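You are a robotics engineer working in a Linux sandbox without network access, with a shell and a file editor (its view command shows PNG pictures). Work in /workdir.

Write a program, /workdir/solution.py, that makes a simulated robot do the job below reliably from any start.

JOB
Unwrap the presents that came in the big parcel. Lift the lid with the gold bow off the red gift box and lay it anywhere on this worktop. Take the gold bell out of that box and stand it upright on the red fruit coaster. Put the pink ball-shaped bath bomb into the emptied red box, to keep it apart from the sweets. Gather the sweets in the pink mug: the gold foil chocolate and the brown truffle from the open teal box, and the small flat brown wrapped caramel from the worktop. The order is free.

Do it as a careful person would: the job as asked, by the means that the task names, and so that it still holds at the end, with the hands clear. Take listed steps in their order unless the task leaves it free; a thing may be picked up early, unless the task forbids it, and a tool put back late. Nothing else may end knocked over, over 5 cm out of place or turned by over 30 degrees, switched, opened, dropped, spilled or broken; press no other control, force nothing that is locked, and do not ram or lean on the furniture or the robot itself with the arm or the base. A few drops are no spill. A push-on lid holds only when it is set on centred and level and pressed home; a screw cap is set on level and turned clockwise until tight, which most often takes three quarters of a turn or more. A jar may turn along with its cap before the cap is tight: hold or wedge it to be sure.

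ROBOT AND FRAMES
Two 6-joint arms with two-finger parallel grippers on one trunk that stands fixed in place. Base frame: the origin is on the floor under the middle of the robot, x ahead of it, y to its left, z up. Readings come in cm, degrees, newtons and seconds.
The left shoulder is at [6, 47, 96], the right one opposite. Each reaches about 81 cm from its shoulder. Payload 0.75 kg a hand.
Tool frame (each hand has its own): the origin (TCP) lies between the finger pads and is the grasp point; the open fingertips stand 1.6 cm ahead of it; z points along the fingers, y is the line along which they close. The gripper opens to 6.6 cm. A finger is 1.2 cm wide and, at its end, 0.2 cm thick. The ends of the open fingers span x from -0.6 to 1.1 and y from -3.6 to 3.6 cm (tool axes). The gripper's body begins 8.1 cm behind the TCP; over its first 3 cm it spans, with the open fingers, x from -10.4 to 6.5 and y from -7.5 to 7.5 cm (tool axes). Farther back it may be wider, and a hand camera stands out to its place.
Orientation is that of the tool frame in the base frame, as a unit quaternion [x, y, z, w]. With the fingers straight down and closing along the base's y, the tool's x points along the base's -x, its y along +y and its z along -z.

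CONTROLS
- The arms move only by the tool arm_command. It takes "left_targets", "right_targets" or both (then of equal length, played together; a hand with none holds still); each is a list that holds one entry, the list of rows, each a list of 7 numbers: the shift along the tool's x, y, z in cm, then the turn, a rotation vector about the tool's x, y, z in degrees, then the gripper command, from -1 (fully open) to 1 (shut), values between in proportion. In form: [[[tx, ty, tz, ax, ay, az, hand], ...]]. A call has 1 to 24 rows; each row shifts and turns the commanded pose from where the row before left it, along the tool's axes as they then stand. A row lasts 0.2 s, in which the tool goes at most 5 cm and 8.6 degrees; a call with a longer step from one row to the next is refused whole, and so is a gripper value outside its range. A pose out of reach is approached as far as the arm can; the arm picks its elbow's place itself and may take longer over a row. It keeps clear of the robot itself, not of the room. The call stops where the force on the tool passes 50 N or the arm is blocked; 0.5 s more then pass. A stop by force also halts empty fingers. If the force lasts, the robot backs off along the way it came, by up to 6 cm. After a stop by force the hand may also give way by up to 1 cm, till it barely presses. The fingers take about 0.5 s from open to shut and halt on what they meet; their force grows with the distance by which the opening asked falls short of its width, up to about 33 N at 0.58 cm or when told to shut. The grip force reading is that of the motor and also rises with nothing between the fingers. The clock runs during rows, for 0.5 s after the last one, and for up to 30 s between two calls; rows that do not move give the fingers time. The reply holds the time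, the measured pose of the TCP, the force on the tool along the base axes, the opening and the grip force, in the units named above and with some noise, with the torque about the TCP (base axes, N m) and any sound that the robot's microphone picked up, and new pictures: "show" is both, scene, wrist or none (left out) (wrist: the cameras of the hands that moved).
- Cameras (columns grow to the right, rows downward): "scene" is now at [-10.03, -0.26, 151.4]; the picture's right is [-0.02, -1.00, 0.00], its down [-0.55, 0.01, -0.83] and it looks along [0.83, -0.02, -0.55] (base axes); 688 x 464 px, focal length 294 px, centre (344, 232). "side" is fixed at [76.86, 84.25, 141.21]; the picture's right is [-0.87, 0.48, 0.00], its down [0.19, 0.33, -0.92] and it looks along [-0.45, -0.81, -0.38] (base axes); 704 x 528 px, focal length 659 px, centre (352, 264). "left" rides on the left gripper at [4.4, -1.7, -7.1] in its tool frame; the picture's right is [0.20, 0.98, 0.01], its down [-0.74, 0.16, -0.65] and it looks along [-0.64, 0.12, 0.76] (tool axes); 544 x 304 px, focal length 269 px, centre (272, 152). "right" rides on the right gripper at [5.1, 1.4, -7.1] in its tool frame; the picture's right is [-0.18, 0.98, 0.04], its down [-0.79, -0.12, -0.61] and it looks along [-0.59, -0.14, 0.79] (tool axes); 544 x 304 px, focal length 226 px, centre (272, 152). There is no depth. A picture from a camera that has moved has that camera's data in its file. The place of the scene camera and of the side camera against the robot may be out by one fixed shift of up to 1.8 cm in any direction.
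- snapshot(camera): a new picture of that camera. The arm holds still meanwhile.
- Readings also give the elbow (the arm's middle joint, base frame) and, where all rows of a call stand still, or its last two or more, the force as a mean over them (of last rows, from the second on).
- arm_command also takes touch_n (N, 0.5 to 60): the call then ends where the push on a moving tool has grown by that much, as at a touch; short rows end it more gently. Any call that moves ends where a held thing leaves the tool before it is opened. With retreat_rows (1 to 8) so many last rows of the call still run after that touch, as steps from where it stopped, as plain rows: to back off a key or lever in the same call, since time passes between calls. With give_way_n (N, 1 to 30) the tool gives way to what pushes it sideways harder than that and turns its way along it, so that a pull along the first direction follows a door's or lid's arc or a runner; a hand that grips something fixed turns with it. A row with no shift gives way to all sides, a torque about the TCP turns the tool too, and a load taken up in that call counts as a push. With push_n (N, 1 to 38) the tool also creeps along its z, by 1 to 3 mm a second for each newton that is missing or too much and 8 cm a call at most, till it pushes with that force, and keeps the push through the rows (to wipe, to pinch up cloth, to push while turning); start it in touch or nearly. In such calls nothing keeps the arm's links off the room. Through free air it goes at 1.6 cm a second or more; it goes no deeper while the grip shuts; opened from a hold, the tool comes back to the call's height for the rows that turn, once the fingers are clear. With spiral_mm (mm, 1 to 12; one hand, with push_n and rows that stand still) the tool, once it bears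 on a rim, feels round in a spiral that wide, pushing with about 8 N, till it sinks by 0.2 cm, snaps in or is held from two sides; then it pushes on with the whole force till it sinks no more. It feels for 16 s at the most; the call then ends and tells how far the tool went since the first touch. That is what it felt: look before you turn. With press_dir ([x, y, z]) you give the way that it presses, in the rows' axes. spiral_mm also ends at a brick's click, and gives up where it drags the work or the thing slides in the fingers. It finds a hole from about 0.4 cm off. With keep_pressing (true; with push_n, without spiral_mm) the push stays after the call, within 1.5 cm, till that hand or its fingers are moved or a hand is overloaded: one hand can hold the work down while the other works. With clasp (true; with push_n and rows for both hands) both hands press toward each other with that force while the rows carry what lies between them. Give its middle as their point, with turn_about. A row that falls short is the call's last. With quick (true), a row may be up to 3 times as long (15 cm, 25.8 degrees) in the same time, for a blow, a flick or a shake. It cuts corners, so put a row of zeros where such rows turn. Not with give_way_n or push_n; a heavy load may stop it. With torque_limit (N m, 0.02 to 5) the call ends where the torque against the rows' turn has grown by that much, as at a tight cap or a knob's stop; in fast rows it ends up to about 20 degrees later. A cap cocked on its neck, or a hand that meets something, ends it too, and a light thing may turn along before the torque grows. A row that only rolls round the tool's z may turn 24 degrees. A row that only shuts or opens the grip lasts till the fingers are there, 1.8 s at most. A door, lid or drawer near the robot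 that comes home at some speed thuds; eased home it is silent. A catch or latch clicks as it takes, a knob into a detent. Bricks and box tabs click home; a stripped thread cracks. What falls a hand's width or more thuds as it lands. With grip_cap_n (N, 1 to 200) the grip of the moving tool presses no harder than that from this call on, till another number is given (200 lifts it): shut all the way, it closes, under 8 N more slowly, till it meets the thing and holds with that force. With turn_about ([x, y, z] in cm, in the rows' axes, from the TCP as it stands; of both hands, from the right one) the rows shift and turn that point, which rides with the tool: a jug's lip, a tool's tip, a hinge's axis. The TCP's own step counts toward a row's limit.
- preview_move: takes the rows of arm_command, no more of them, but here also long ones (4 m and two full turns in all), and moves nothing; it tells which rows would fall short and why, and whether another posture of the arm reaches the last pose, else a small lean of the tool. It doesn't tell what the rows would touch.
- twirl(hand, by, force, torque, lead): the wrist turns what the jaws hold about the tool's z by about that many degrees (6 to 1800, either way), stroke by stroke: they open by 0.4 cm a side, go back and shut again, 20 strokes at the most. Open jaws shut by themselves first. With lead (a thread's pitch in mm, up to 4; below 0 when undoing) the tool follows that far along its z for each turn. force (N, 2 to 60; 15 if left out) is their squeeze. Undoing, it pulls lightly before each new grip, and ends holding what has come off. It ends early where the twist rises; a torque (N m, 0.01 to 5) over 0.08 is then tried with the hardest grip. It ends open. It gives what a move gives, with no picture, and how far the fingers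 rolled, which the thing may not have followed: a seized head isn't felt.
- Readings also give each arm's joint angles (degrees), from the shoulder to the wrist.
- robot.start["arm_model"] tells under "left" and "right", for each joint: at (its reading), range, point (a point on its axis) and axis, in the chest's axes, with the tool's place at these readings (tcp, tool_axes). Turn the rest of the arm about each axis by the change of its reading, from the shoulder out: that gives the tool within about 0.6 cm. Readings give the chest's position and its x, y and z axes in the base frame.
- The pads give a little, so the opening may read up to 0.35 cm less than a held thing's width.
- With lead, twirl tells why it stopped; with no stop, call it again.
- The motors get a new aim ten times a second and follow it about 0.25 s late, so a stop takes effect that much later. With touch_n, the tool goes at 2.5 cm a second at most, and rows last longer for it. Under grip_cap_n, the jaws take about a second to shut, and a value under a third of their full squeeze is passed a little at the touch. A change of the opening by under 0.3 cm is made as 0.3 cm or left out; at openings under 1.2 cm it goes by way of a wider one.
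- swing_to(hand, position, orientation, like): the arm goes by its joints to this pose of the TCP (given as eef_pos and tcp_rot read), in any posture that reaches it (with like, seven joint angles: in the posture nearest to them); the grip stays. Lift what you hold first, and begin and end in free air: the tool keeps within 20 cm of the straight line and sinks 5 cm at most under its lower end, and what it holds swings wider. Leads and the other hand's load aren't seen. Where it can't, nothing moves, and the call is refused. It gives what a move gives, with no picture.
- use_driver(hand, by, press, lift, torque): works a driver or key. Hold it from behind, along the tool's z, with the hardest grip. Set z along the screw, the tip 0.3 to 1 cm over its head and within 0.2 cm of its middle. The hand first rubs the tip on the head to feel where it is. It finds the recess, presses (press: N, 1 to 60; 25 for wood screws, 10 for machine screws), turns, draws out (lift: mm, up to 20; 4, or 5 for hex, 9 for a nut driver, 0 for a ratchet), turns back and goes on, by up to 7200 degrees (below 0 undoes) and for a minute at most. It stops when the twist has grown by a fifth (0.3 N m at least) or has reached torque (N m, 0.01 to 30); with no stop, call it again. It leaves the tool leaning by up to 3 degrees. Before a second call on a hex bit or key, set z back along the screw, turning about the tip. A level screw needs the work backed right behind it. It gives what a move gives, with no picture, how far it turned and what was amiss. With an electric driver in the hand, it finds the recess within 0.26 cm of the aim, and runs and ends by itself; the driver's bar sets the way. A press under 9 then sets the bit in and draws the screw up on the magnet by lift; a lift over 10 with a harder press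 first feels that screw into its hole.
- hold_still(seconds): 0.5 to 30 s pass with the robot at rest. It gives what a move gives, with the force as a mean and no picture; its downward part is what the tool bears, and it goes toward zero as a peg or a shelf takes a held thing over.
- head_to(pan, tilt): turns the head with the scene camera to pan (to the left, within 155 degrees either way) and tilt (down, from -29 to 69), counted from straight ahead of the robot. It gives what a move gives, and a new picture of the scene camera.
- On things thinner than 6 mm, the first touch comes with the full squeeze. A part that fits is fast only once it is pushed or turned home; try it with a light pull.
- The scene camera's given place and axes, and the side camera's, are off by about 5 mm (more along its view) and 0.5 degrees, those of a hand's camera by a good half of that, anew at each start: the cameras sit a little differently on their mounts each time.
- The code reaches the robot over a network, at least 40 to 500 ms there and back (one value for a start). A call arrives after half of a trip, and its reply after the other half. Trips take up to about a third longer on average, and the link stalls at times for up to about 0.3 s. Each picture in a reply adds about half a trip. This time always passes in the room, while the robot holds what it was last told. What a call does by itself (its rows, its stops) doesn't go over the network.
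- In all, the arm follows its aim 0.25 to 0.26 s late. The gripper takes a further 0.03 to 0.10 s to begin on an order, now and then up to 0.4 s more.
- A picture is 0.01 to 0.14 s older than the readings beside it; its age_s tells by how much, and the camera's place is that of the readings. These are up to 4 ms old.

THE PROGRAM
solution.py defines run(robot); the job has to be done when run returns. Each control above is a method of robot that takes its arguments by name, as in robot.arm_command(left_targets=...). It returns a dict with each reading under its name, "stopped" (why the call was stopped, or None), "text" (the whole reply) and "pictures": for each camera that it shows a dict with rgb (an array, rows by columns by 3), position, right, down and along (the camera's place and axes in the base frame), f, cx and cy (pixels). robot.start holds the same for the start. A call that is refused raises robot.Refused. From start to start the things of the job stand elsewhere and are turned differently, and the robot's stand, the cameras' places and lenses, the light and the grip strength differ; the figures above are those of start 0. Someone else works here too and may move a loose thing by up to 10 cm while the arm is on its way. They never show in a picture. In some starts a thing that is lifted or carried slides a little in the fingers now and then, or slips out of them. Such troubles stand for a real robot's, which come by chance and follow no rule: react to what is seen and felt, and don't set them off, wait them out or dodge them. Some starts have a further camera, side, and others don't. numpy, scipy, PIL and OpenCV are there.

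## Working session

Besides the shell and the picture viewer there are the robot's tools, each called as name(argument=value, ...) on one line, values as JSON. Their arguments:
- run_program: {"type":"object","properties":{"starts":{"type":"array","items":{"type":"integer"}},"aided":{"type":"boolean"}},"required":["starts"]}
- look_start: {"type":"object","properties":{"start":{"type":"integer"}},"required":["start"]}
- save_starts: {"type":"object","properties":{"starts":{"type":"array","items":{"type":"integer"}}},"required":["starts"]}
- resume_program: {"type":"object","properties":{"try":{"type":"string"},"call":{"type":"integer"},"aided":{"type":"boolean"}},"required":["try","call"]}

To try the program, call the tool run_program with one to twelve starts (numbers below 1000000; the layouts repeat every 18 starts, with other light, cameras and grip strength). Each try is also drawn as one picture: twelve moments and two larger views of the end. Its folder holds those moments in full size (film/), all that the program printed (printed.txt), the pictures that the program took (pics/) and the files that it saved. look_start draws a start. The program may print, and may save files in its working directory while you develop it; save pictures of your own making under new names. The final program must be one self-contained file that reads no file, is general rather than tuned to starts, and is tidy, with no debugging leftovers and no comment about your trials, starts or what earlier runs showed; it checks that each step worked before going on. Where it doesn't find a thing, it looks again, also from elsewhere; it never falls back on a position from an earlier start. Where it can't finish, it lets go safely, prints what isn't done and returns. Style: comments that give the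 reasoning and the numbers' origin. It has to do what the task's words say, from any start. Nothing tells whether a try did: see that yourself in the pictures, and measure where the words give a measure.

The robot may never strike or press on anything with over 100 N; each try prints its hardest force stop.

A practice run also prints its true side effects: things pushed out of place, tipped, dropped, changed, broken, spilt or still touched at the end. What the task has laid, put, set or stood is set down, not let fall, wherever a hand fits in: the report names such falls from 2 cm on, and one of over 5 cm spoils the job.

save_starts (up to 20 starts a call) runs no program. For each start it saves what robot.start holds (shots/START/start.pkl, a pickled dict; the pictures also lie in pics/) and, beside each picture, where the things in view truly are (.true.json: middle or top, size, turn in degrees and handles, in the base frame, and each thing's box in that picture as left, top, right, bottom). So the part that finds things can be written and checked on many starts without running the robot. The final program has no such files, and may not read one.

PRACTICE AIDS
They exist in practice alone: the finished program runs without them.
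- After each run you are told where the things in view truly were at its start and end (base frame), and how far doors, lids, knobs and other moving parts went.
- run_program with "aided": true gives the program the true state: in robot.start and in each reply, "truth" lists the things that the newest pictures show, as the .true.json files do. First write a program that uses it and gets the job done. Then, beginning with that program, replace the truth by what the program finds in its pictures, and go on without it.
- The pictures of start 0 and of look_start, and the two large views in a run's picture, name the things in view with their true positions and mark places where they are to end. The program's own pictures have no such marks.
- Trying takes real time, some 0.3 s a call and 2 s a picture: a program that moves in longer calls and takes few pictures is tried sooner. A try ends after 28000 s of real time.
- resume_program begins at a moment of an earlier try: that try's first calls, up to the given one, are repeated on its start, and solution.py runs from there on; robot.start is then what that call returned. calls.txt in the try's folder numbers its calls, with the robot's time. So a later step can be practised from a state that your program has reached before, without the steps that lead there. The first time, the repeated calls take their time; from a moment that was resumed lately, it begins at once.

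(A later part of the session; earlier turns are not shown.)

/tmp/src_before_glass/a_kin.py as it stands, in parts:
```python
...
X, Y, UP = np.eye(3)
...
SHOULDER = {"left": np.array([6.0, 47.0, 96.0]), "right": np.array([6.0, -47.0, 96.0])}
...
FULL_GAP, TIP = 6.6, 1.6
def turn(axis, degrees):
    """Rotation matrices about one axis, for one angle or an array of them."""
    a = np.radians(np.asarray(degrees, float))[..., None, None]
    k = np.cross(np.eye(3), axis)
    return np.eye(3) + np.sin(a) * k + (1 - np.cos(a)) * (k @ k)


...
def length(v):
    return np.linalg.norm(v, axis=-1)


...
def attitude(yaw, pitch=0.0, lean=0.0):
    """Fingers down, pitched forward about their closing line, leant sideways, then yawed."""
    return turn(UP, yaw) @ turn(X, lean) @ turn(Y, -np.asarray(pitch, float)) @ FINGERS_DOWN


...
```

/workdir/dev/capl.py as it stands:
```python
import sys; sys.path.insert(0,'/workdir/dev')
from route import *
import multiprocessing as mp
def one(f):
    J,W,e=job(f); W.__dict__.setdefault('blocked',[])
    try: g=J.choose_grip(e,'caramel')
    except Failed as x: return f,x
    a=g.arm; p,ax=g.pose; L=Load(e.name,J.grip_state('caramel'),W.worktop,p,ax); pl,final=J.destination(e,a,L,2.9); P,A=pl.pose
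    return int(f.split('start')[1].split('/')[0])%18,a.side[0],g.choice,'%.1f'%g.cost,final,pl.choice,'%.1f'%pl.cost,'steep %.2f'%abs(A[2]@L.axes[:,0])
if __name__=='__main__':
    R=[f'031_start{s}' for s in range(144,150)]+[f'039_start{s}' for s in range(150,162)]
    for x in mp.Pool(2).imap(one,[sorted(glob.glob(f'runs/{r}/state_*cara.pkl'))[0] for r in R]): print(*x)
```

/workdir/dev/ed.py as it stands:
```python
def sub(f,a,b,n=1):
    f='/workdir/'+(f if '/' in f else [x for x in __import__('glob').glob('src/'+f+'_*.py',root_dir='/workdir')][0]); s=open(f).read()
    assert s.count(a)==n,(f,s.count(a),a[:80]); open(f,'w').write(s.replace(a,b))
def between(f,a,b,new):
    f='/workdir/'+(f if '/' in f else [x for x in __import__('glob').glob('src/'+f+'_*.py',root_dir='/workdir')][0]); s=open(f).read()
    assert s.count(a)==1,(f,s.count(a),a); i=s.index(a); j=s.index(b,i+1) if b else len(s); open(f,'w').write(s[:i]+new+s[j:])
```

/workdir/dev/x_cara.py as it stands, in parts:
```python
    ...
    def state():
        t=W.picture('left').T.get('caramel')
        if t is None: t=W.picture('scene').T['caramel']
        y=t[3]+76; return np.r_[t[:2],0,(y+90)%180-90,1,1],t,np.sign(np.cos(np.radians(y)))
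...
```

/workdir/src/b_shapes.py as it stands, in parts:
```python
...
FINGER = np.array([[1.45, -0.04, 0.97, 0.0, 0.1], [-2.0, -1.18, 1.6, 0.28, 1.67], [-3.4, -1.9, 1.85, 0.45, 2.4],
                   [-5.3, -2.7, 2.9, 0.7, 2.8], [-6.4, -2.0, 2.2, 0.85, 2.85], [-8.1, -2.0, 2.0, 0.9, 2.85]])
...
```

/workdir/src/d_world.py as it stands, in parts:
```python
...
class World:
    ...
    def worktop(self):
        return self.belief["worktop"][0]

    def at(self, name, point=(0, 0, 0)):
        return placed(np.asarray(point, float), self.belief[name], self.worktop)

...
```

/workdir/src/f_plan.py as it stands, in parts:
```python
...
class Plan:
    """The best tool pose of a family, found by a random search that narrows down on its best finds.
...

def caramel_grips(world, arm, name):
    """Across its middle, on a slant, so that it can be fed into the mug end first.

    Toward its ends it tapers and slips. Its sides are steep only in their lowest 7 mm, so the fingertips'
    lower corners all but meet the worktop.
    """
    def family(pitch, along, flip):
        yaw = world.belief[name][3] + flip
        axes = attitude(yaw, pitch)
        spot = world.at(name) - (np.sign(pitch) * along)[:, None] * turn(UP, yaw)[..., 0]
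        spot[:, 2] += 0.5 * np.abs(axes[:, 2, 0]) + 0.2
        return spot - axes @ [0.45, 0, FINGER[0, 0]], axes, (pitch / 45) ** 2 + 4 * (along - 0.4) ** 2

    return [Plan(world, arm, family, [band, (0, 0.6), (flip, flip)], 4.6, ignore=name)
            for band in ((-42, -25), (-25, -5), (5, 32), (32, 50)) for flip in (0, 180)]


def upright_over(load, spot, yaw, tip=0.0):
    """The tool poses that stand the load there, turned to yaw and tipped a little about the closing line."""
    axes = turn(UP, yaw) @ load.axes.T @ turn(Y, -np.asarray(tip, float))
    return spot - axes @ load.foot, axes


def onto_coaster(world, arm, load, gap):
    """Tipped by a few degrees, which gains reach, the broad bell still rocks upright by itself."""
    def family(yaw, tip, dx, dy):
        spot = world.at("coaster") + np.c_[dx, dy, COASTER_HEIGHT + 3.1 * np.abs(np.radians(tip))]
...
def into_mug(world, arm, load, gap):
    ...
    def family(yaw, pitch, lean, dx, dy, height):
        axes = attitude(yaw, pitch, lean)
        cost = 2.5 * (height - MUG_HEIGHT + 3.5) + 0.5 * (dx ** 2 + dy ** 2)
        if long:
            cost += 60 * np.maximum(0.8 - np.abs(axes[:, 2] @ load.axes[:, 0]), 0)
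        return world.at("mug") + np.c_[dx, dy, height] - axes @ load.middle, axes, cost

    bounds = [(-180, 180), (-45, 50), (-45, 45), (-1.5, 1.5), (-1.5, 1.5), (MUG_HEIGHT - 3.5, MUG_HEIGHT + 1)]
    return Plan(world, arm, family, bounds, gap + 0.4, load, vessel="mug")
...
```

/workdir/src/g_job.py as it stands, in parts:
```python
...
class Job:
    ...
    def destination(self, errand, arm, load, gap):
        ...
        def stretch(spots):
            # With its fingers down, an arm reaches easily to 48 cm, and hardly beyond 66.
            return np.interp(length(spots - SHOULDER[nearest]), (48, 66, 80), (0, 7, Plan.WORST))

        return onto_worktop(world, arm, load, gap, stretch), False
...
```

```bash
cd /workdir && cat > /tmp/e.py <<'E'
from ed import *
between('f','def caramel_grips(world, arm, name):','def upright_over','''def caramel_grips(world, arm, name):
    """Across its middle and on a slant, so that it can be fed into the mug end first.

    Its sides are steep only in their lowest 7 mm, so the fingertips' lower corners all but meet the worktop.
    Out of a tight spot it is taken by one of its narrow ends, however the fingers fit.
    """
    def plan(pitches, alongs, flip, gap, askew=0):
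        def family(pitch, along, skew, lean):
            yaw = world.belief[name][3] + flip
            axes = attitude(yaw + skew, pitch, lean)
            spot = world.at(name) - (np.sign(pitch) * along)[:, None] * turn(UP, yaw)[:, 0]
            spot[:, 2] += np.abs(axes[:, 2, :2]) @ [0.5, gap / 2] + 0.2
            cost = (pitch / 45) ** 2 + 4 * (along - np.mean(alongs)) ** 2 + (skew / 12) ** 2 + (lean / 5) ** 2
            return spot - axes @ [0.45, 0, FINGER[0, 0]], axes, cost

        return Plan(world, arm, family, [pitches, alongs, (-askew, askew), (-askew / 2, askew / 2)], gap, ignore=name)

    plans = [plan(pitches, (0.1, 0.7), flip, 4.6)
             for pitches in ((-42, -25), (-25, -5), (5, 32), (32, 50)) for flip in (0, 180)]
    if min(plan.cost for plan in plans) > Plan.WORST / 2:
        plans += [plan(pitches, alongs, flip, 3.6, 25)
                  for pitches in ((-55, -1), (1, 60)) for alongs in ((2.6, 3.8), (-3.8, -2.6)) for flip in (0, 180)]
    return plans


''')
sub('f','''            cost += 60 * np.maximum(0.8 - np.abs(axes[:, 2] @ load.axes[:, 0]), 0)
''','''            cost += 60 * np.maximum(0.8 - np.abs(axes[:, 2] @ load.axes[:, 0]), 0)
            # Held by an end, it may hang any way, and has to be laid down and taken anew.
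            cost += 100 * (length(load.middle - TIP * UP) > 2)
''')
sub('g','''            return np.interp(length(spots - SHOULDER[nearest]), (48, 66, 80), (0, 7, Plan.WORST))
''','''            reach = np.interp(length(spots - SHOULDER[nearest]), (48, 66, 80), (0, 7, Plan.WORST))
            return reach + 0.03 * length(spots[:, :2] - load.state[:2])
''')
E
PYTHONPATH=dev python /tmp/e.py; time python dev/near.py; echo; python dev/capl.py | cut -c1-90 | sed -n '1p;2p;6p;8p;13p;18p'
```

```text
[[12 15 18  2  2  2 27  1  2  7 99  8 14  4 16  3 99 10]
 [19  4  2 17  2  7  1  3  3  6  6  5 99  5 13  1  1  2]
 [ 2  6  4  9 10  3 28  1  7  2  3  7 99 99 11 99 12 21]
 [17 10 10  3  6  7  1  2  3  5 99 22 14  6  9  4  1 16]
 [99  5  3 11  5  8  1  4  1 13  1  7 27  9  6  3  2  4]]
ok 0.9111111111111111 good 0.8555555555555555
19 [ -4.1  -3.6  25.  -12.5]; 17 [29.5 -3.8 20.9  4.8]; 15 [-34.    0.7   0.    0. ]; 18 [  9.1  -3.4 -25.   -5.9]; 17 [ -3.6  -2.9  12.5 -12.5]; 27 [ -8.9  -2.7 -10.   -8.4]; 28 [-1.  -3.7 16.8 -6.2]; 13 [-10.3   3.8 -25.    6.4]; 22 [-23.9  -3.3   9.7 -12.5]; 14 [ 41.9   2.6 -24.9  -7. ]; 14 [-11.4  -2.7   2.1   6.2]; 27 [36.2 -3.  14.6  6.3]; 16 [-10.4  -3.5  -3.6  12.5]; 13 [-5.   0.1  0.   0. ]; 
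0 l [-25.    0.4   0.    0. ] 0.5 True [-15.5  30.    0.3   0.5  -0.1   8.8] 8.3 steep 0.8
1 l [-38.7   0.7   0.    0. ] 11.4 True [-115.5   19.3    2.6    0.1   -0.3    7.9] 6.2 st
5 l [-5.   0.5  0.   0. ] 6.6 True [-9.8 50.  -3.   0.6 -0.3  9.4] 10.3 steep 0.82
7 l [-35.2   0.7   0.    0. ] 3.1 True [51.7 18.2  2.4 -0.   0.1  7.3] 6.5 steep 0.80
12 l [31.4  0.4  0.   0. ] 6.9 True [-144.2  -25.1   -0.3    0.4    0.3    8.8] 8.0 steep 
17 l [32.   0.4  0.   0. ] 9.9 True [-120.8  -21.7    0.2    0.4    0.7    7.7] 7.6 steep 
real	0m45.632s
user	1m26.149s
sys	0m0.559s
```

```bash
cd /workdir && ls && ls dev bak && cat dev/build.sh dev/resume.sh && wc -l src/*.py
```

```text
bak
dev
pics
runs
shots
solution.py
src
start0
tmp
bak:
015
018
019
028
031
038
045

dev:
appr.py
bare.py
bells.pkl
bells.py
bells2.py
build.sh
capl.py
cara.py
carvar.py
cd.py
clut.py
cup.py
e1.py
e2.py
e3.py
e4.py
e5.py
ed.py
fl.pkl
flshow.py
hmap.py
kin.py
load.py
mask.py
mkstocks.py
mkvotes.py
mont.py
mugs.py
near.py
off1.py
off2.py
off3.py
off4.py
off5.py
off6.py
pnp.py
rec.py
reg.py
resume.sh
rolled.py
route.py
slip.py
slipres.sh
stock.py
stocks.pkl
sw.py
votes.py
vshow.py
x_cara.py
x_lid.py
x_lid2.py
x_relay.py
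x_slip.py
xlib.py
zoom.py
#!/bin/bash
# build.sh [peek|log|final]
cd /workdir; cat src/*.py > solution.py
if [ "$1" != final ]; then if [ "$1" = peek ]; then echo "PEEK=1" >> solution.py; else echo "PEEK=0" >> solution.py; fi; cat dev/rec.py >> solution.py; fi
[ -n "$2" ] && cat $2 >> solution.py
python -c "compile(open('solution.py').read(),'s','exec')"
#!/bin/bash
cd /workdir; dev/build.sh ${2:-peek} $3; echo "STATE='$(base64 -w0 $1)'" >> solution.py; ls -la solution.py
  105 src/a_kin.py
  115 src/b_shapes.py
  359 src/c_vision.py
  455 src/d_world.py
  198 src/e_arm.py
  276 src/f_plan.py
  432 src/g_job.py
 1940 total
```

```bash
cd /workdir && cat src/g_job.py
```

```text
# ------------------------------------------------------------------------------------------- job

class Errand:
    """Bringing one thing to its place."""

    def __init__(self, name, grips, force, widths, target=None, place=None, after=()):
        self.name, self.grips, self.target, self.place = name, grips, target, place
        self.force, self.widths = force, widths  # the squeeze, and the gaps that mean it is held
        self.after = set(after)  # what has to be done first


# Chocolate keeps a dent from 7 N on; the rest is hard. The caramel is the last into the mug, as it fills it.
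ERRANDS = [Errand("truffle", sweet_grips, 4.0, (1.7, 3.3), "mug", into_mug),
           Errand("foil chocolate", sweet_grips, 4.0, (1.3, 2.7), "mug", into_mug),
           Errand("caramel", caramel_grips, 6.0, (1.2, 3.25), "mug", into_mug),
           Errand("lid", lid_grips, 18.0, (1.0, 2.4)),
           Errand("bell", bell_grips, 18.0, (0.45, 1.6), "coaster", onto_coaster, after=["lid"]),
           Errand("bath bomb", bomb_grips, 12.0, (4.8, 6.7), "red box", into_red_box, after=["bell"])]
# Where the task says that things are packed.
PACKED = {"truffle": "teal box", "foil chocolate": "teal box", "bell": "red box"}


def slide_off(arm, p, axes, way):
    """Free a ball as wide as the open fingers: behind their tips they stand wider apart, and can leave sideways."""
    arm.line(p - 1.8 * way_out(axes), axes, pace=0.7)
    arm.line(p - way_out(axes) + 2.2 * way * axes[:, 0] * [1, 1, 0], axes, pace=0.7)


def rock_off(arm, p, axes, way):
    """Free a bow whose edge has caught on a fingertip: the fingers rock sideways, which the lying lid cannot."""
    for lean in (10 * way, -10 * way, 0):
        rocked = turn(np.cross(axes[:, 1], UP), lean) @ axes
        arm.line(p + TIP * (axes - rocked)[:, 2], rocked)


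class Job:
    def __init__(self, robot):
        self.robot, self.world = robot, World(robot)
        self.arms = list(self.world.arms.values())
        self.missed_at = []  # places where a thing was not seen just before the hand got there
        self.sweets = np.zeros(3)  # what the last look into the mug showed
        self.done = set()

    @property
    def carrier(self):
        """The arm that holds something, or None."""
        return next((arm for arm in self.arms if arm.load), None)

    # Moving

    def travel(self, arm, goal):
        arm.follow(plan_route(self.world, arm, goal), pace=2.5 if arm.load else 3.5, rest=2)

    def park(self, but=None):
        for arm in self.arms:
            home = inverse(arm.side, SHOULDER[arm.side] + [25, 0, 25], attitude(0, 5))
            if arm is not but and np.abs(arm.joints - home).max() > 8:
                self.travel(arm, home)

    def go(self, arm, p, axes):
        self.park(but=arm)
        self.travel(arm, arm.posture(p, axes))

    # Looking

    def look(self, point, distance, slant=0.0, away_from=()):
        arms = [self.carrier] if self.carrier else self.arms
        plans = [plan_look(self.world, arm, point, distance, slant, away_from) for arm in arms]
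        plan = min(plans, key=lambda plan: plan.cost + 0.05 * length(point - SHOULDER[plan.arm.side]))
        if plan.cost > 2 * Plan.WORST:
            raise Failed("no hand can be brought to look there")
        self.go(plan.arm, *plan.pose)
        if not plan.arm.load and plan.arm.opening < FULL_GAP:
            plan.arm.open_to(FULL_GAP)
        return self.world.picture(plan.arm.side)

    def survey(self, shift):
        """Pictures of the whole worktop, from places shifted by so much."""
        world = self.world
        self.park()
        reply = self.robot.head_to(pan=float(shift[1]), tilt=42)
        views = [View("scene", reply["pictures"]["scene"], world.belief, world.arms)]
        # Between the fingers a hand's camera takes in a patch some 25 cm wide.
        for spot in ((40, -60), (37, -42), (46, -28), (42, -12), (63, 6), (41, 8), (38, 30), (59, 28), (54, 48),
                     (36, 52)):
            views.append(self.look(np.r_[np.add(spot, shift), world.worktop], 34))
        return views

    def take_stock(self):
        """The first survey: it sets the cameras right, and finds the things and the clutter between them."""
        world, views = self.world, self.survey((0, 0))
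        for camera in {view.camera for view in views}:
            own = [view for view in views if view.camera == camera]
            world.learn_cast(own)
            if camera != "scene":
                world.learn_mount(own)
        # The large things set the cameras right before the small ones are sought.
        world.discover(views, "gift", "teal box", "mug", "bath bomb")
        world.calibrate(views)
        world.discover(views, "gift", "teal box", "mug", "bath bomb", "coaster")
        for view in views:
            world.update(view, world.standing, within=4)
        for name in world.standing:
            world.orient(views, name)
        world.remap()
        world.discover(views, "caramel")
        with contextlib.suppress(Failed):
            # The fingers have to spare the truffle's neighbour. If it is missed here, its own errand seeks it again.
            self.find("teal box")
            self.find("foil chocolate")

    def confirm(self, name):
        """Measure a thing from close by where it is believed to be, if need be from several sides."""
        world, sights, ragged = self.world, [], KINDS[name].ragged
        vessel, point = world.vessel_of(name), world.at(name, world.kind(name).middle)
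        distance = near = 25 if KINDS[vessel or name].high[0] > 6 else 21
        for _ in range(5 if ragged else 4):
            # Seen from straight above, the mug shows nothing pink and the bell's handle no length.
            view, before = self.look(point, distance, 30 if name in ("mug", "bell") else 0, sights), world.at(name)
            if name in world.update(view, [name, vessel]):
                # From one side alone, something else may pass for the caramel: a new place needs a second look.
                if not ragged or length(world.at(name) - before) < 1.5:
                    world.remap()
                    return True
                view.glimpses[name] = world.middle(name)
            sights.append((point - view.position) / length(point - view.position))
            # From farther off, the gap between the fingers takes in all places that it may have been moved to.
            distance = near if name in view.glimpses else 26 if vessel else 38
            point = view.glimpses.get(name, world.middle(vessel or name))
        return False

    def whereabouts(self, name):
        """The states in which to look for a thing, the likeliest first, and how well each is known."""
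        world, met = self.world, name in self.world.belief.slots
        last = world.at(name) if met else np.zeros(3)
        vessels = [vessel for vessel in ("teal box", "red box") if vessel in world.standing and KINDS[name].small
                   and (length(world.at(vessel) - last) < 16 if met else vessel == PACKED.get(name))]
        for vessel in vessels:
            yield np.r_[world.at(vessel)[:2], BOX_FLOOR, 0, 1, 1], 3.0
        for shift in ((5, -9), (-4, 8)):
            views = self.survey(shift)
            # Things stay near where they last were; but a ball rolls, and the caramel may have been mistaken.
            within = 25 if met and name not in ("bath bomb", "caramel") else np.inf
            for state in world.candidates(views, name, last, within)[:3]:
                world.put(name, state, 3.0)
                world.orient(views, name)
                yield world.belief[name], 3.0

    def find(self, name):
        """Measure a thing. If it is not where it was, look into the boxes near by, then all over."""
        world = self.world
        if name in world.standing and self.confirm(name):
            return
        last = world.belief[name] if name in world.belief.slots else None
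        for state, spread in self.whereabouts(name):
            world.put(name, state, spread)
            if self.confirm(name):
                return
        if last is not None:
            world.put(name, last, 10.0)
        world.standing.discard(name)
        raise Hopeless(f"the {name} was not found")

    # Handling

    def grip_state(self, source):
        """The state of the thing that a grip on source would hold."""
        return self.world.belief[source] + LID_SEAT * (source == "gift") * np.eye(6)[2]

    def destination(self, errand, arm, load, gap):
        """The plan for setting a load down: in its place, else on the worktop, on the way there."""
        world = self.world
        if errand.name == "lid":
            def liking(spots):
                # Near the box, but off the patch that both arms reach, where things are passed across.
                shared = np.exp(-(length(spots[:, :2] - [33, 0]) / 14) ** 2)
                return 0.12 * length(spots - world.at("gift")) + 5 * shared

            return onto_worktop(world, arm, load, gap, liking), True
        plan = errand.place(world, arm, load, gap)
        nearest = min(SHOULDER, key=lambda side: length(world.at(errand.target) - SHOULDER[side]))
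        # A tight fit is put up with only if the other hand would do no better.
        if plan.cost < Plan.WORST * (1 if arm.side == nearest else 0.65):
            return plan, True

        def stretch(spots):
            # With its fingers down, an arm reaches easily to 48 cm, and hardly beyond 66.
            reach = np.interp(length(spots - SHOULDER[nearest]), (48, 66, 80), (0, 7, Plan.WORST))
            return reach + 0.03 * length(spots[:, :2] - load.state[:2])

        return onto_worktop(world, arm, load, gap, stretch), False

    def choose_grip(self, errand, source):
        """The grip that is best for both picking up and setting down."""
        options = []
        for arm in self.arms:
            for grip in errand.grips(self.world, arm, source):
                if grip.cost < Plan.WORST:
                    load = Load(errand.name, self.grip_state(source), self.world.worktop, *grip.pose)
                    plan, final = self.destination(errand, arm, load, 0.9 * errand.widths[1])
                    if plan.cost < Plan.WORST:
                        options.append((grip.cost + plan.cost + 20 * (not final), grip))
        if not options:
            raise Hopeless(f"no hand can reach the {errand.name} and carry it on")
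        return min(options, key=lambda option: option[0])[1]

    def watch(self, plan, name, leeway):
        """Look once more at what the hand is heading for, and give up the plan if that has been moved."""
        world, before, place = self.world, plan.pose[0], self.world.at(name)
        for loose in {name, plan.vessel} - {None}:
            world.belief.loosen(loose, [0.15, 0.15, 0, 0, 0, 0])
        # A load hides most of what the hand's camera would show.
        view = world.picture("scene" if plan.arm.load else plan.arm.side)
        seen = name in world.update(view, [name, plan.vessel], within=0)
        world.nudge(plan.vessel)
        # If it was missed here before and yet found in place, the hand's shadow hides it.
        hidden = any(length(place - missed) < 0.6 for missed in self.missed_at)
        if length(plan.pose[0] - before) > leeway or not (seen or hidden) and world.gone(view, name):
            self.missed_at.append(place)
            raise Failed(f"the {name} is no longer where it was")

    def pick_up(self, errand):
        world = self.world
        source = "gift" if errand.name == "lid" and "red box" not in world.standing else errand.name
        self.find(source)
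        grip = self.choose_grip(errand, source)
        arm, (p, axes) = grip.arm, grip.pose
        start, back = plan_approach(grip)
        self.go(arm, start, axes)
        arm.learn()
        self.watch(grip, source, 1.2)
        arm.open_to(grip.gap)
        arm.line(grip.pose[0] + 7.5 * back, axes)
        for short in (4.5, 2.0, 0.0):
            p, axes = grip.pose
            if not arm.approach(p, axes, back, short):
                world.blocked.append((p, axes))
                raise Failed(f"the fingers were held up short of the {errand.name}")
            if short:
                self.watch(grip, source, 0.5)
        arm.shut(errand.force)
        for ease in (0.15, 0.3, 0.45, 0.65, 0.9):
            if arm.gap > errand.widths[1]:
                # So light a squeeze cannot drag the fingertips over what they rest on.
                arm.line(p + ease * UP, axes)
                arm.shut(errand.force)
        if not errand.widths[0] < arm.gap < errand.widths[1]:
            arm.open_to(grip.gap)
            raise Failed(f"the fingers missed the {errand.name}")
        p, axes = arm.pose
        state = self.grip_state(source)
        # Closing has pushed the thing to the middle between the fingers.
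        state[:2] -= ((world.middle(source) - p) @ axes[:, 1] * axes[:, 1])[:2]
        arm.load, held = Load(errand.name, state, world.worktop, p, axes), arm.gap
        world.standing.discard(source)
        if source == "gift":
            world.put("red box", world.belief["gift"] * [1, 1, 0, 1, 1, 1], 0.5)
        arm.line(p + UP * (KINDS[grip.vessel].high[2] + 1.5 if grip.vessel else 4), pace=1.0)
        if arm.gap < min(errand.widths[0], held - 0.3):
            raise Failed(f"the {errand.name} slipped out")

    def set_down(self, errand, plan, target=None):
        """Bring the load to where the plan says, and let go of it if the target is still there."""
        world, arm, (p, axes) = self.world, plan.arm, plan.pose
        if plan.cost > Plan.WORST:
            raise Failed(f"there is no place for the {errand.name} within reach")
        lowest = (p + arm.load.points @ axes.T)[:, 2].min() - world.worktop
        rise = KINDS[plan.vessel].high[2] + 2 - lowest if plan.vessel else 3
        self.go(arm, p + (rise + 1.5) * UP, axes)
        arm.learn()
        arm.line(p + rise * UP, axes)
        arm.learn()
        if target:
            self.watch(plan, target, 0.8)
        p, axes = plan.pose
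        if plan.vessel == "mug":
            arm.approach(p, axes, UP)
        elif arm.approach(p, axes, UP, 1.1):
            arm.touch_down(p, axes, 2.0)
        held = arm.gap
        if held < errand.widths[0]:
            raise Failed(f"the {errand.name} slipped out")
        if arm.pose[0][2] > p[2] + 2.5:
            raise Failed(f"the {errand.name} was held up above its place")
        if target == "mug":
            self.watch(plan, target, 1.5)
        self.let_go(arm, plan.gap)
        if errand.name == "lid":
            self.shed(arm, held, rock_off)
        elif held > FULL_GAP - 0.6:
            self.shed(arm, held, slide_off)
        arm.line(np.r_[arm.pose[0][:2], p[2] + (rise if plan.vessel else 4)], pace=1.0)
        if target == "mug":
            # In the mug the fingers could hardly open; what still clings to them drops now.
            arm.open_to(FULL_GAP)

    def shed(self, arm, held, loosen):
        """Make sure that a thing stays behind when the open fingers rise: closing then, they must meet nothing."""
        (p, axes), gap = arm.pose, arm.opening
        for way in (-1, 1, -1.35):
            here, out = arm.pose[0], way_out(axes)
            arm.line(here + out * (p[2] + 3 - here[2]) / out[2], axes, pace=0.7)
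            arm.open_to(held - 0.7)
            loose = arm.gap < held - 0.35
            if not loose:
                arm.line(p, axes, pace=1.0)
            arm.open_to(gap)
            if loose:
                return
            loosen(arm, p, axes, way)

    def let_go(self, arm, gap):
        """Open the fingers and note where the thing should now be."""
        world, load, (p, axes) = self.world, arm.load, arm.pose
        arm.load = None
        x, y, _ = p + axes @ (load.foot if load.name == "bell" else load.middle)
        state = np.r_[x, y, 0, bearing(axes @ load.axes[:, 0]), load.state[4:]]
        world.put(load.name, state, 1.0)
        if world.vessel_of(load.name):
            state[2] = MUG_FLOOR if world.vessel_of(load.name) == "mug" else BOX_FLOOR
        elif "coaster" in world.standing and world.distance("coaster", world.at(load.name)) < 0:
            state[2] = COASTER_HEIGHT
        world.put(load.name, state, 1.0)
        if load.name == "lid" and world.distance("red box", world.at("lid")) < 0:
            # It has fallen back on its box: into its seat, or up to 2 cm higher onto the rim.
            world.standing -= {"lid", "red box"}
            world.put("gift", state + np.eye(6)[2], 1.0)
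            world.belief.loosen("gift", np.eye(6)[2])
        arm.open_to(gap)

    def put_aside(self, errand):
        """Stand the load on the nearest bare spot."""
        arm = self.carrier
        plan = onto_worktop(self.world, arm, arm.load, arm.gap, lambda spots: 0.2 * length(spots - arm.pose[0]))
        self.set_down(errand, plan)

    def recover(self, errand):
        """After a failure: note a load that is lost, and lift the hands clear."""
        arm = self.carrier
        if arm:
            with contextlib.suppress(Failed):
                # What merely lies between the fingers stays behind now.
                arm.line(arm.pose[0] + 1.5 * UP, pace=1.0)
            arm.shut(errand.force)
            if arm.gap < errand.widths[0]:
                self.let_go(arm, 2.0)
        for arm in self.arms:
            if arm.pose[0][2] < self.world.worktop + 14:
                arm.line(np.r_[arm.pose[0][:2], self.world.worktop + 15], pace=1.0)

    def check(self, errand):
        """Look whether the thing has come to rest where it belongs."""
        world, name, target = self.world, errand.name, errand.target
        if target == "mug":
            world.standing.discard(name)
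            self.find("mug")
            before, self.sweets = self.sweets, world.sweets_in_mug(self.look(world.middle("mug"), 21))
            # Of the smallest sweet some 3 square cm show. Mottling is the less sure sign.
            return np.maximum(self.sweets - before, 0) @ [1, 1, 0.5] > 2
        self.find(name)
        if target and target not in world.seen:
            self.find(target)
        if target == "coaster":
            # So far off its middle, the bell's lip still rests on the coaster.
            return length((world.at(name) - world.at(target))[:2]) < 1.8
        return world.vessel_of(name) == target

    def attempt(self, errand):
        """Go on with an errand from wherever it stands. True once it is done."""
        world, target, arm = self.world, errand.target, self.carrier
        seen = world.update(world.picture("scene"), world.standing)
        if arm is None:
            if target and world.vessel_of(errand.name) == target:
                return self.check(errand)  # it has slipped out right over its place
            if target:
                self.find(target)
            self.pick_up(errand)
        # A hand can look past a slim load. If the target is not found so, the search needs free hands.
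        elif target and not (arm.gap < 4 and self.confirm(target) or target in seen):
            self.put_aside(errand)
            return False
        arm = self.carrier
        plan, final = self.destination(errand, arm, arm.load, arm.gap)
        self.set_down(errand, plan, target if final else None)
        if final and not self.check(errand):
            raise Failed(f"the {errand.name} is not in its place")
        return final

    def carry_out(self, errand):
        """Try an errand until it works, and end with empty hands."""
        for _ in range(7):
            try:
                if self.attempt(errand):
                    self.done.add(errand.name)
                    return
            except Failed as failure:
                print(f"{errand.name}: {failure}")
                with contextlib.suppress(Failed):
                    self.recover(errand)
                if isinstance(failure, Hopeless):
                    break
        with contextlib.suppress(Failed):
            if self.carrier:
                self.put_aside(errand)
        if self.carrier:
            # With no bare spot in reach, it is lowered onto whatever lies below.
            arm, (p, axes) = self.carrier, self.carrier.pose
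            with contextlib.suppress(Failed):
                arm.touch_down(p, axes, p[2] - self.world.worktop)
            self.let_go(arm, arm.gap + 1)
            self.recover(errand)

    def work(self):
        self.take_stock()
        # What fails at first may work once the other things are out of the way.
        for errand in ERRANDS * 2:
            if errand.name not in self.done and errand.after <= self.done:
                self.carry_out(errand)
        self.park()


def run(robot):
    job = Job(robot)
    try:
        job.work()
    except Failed as failure:
        print("Stopped:", failure)
    for errand in ERRANDS:
        if errand.name not in job.done:
            print(f"Not done: bringing the {errand.name} to the {errand.target or 'worktop'}.")
```

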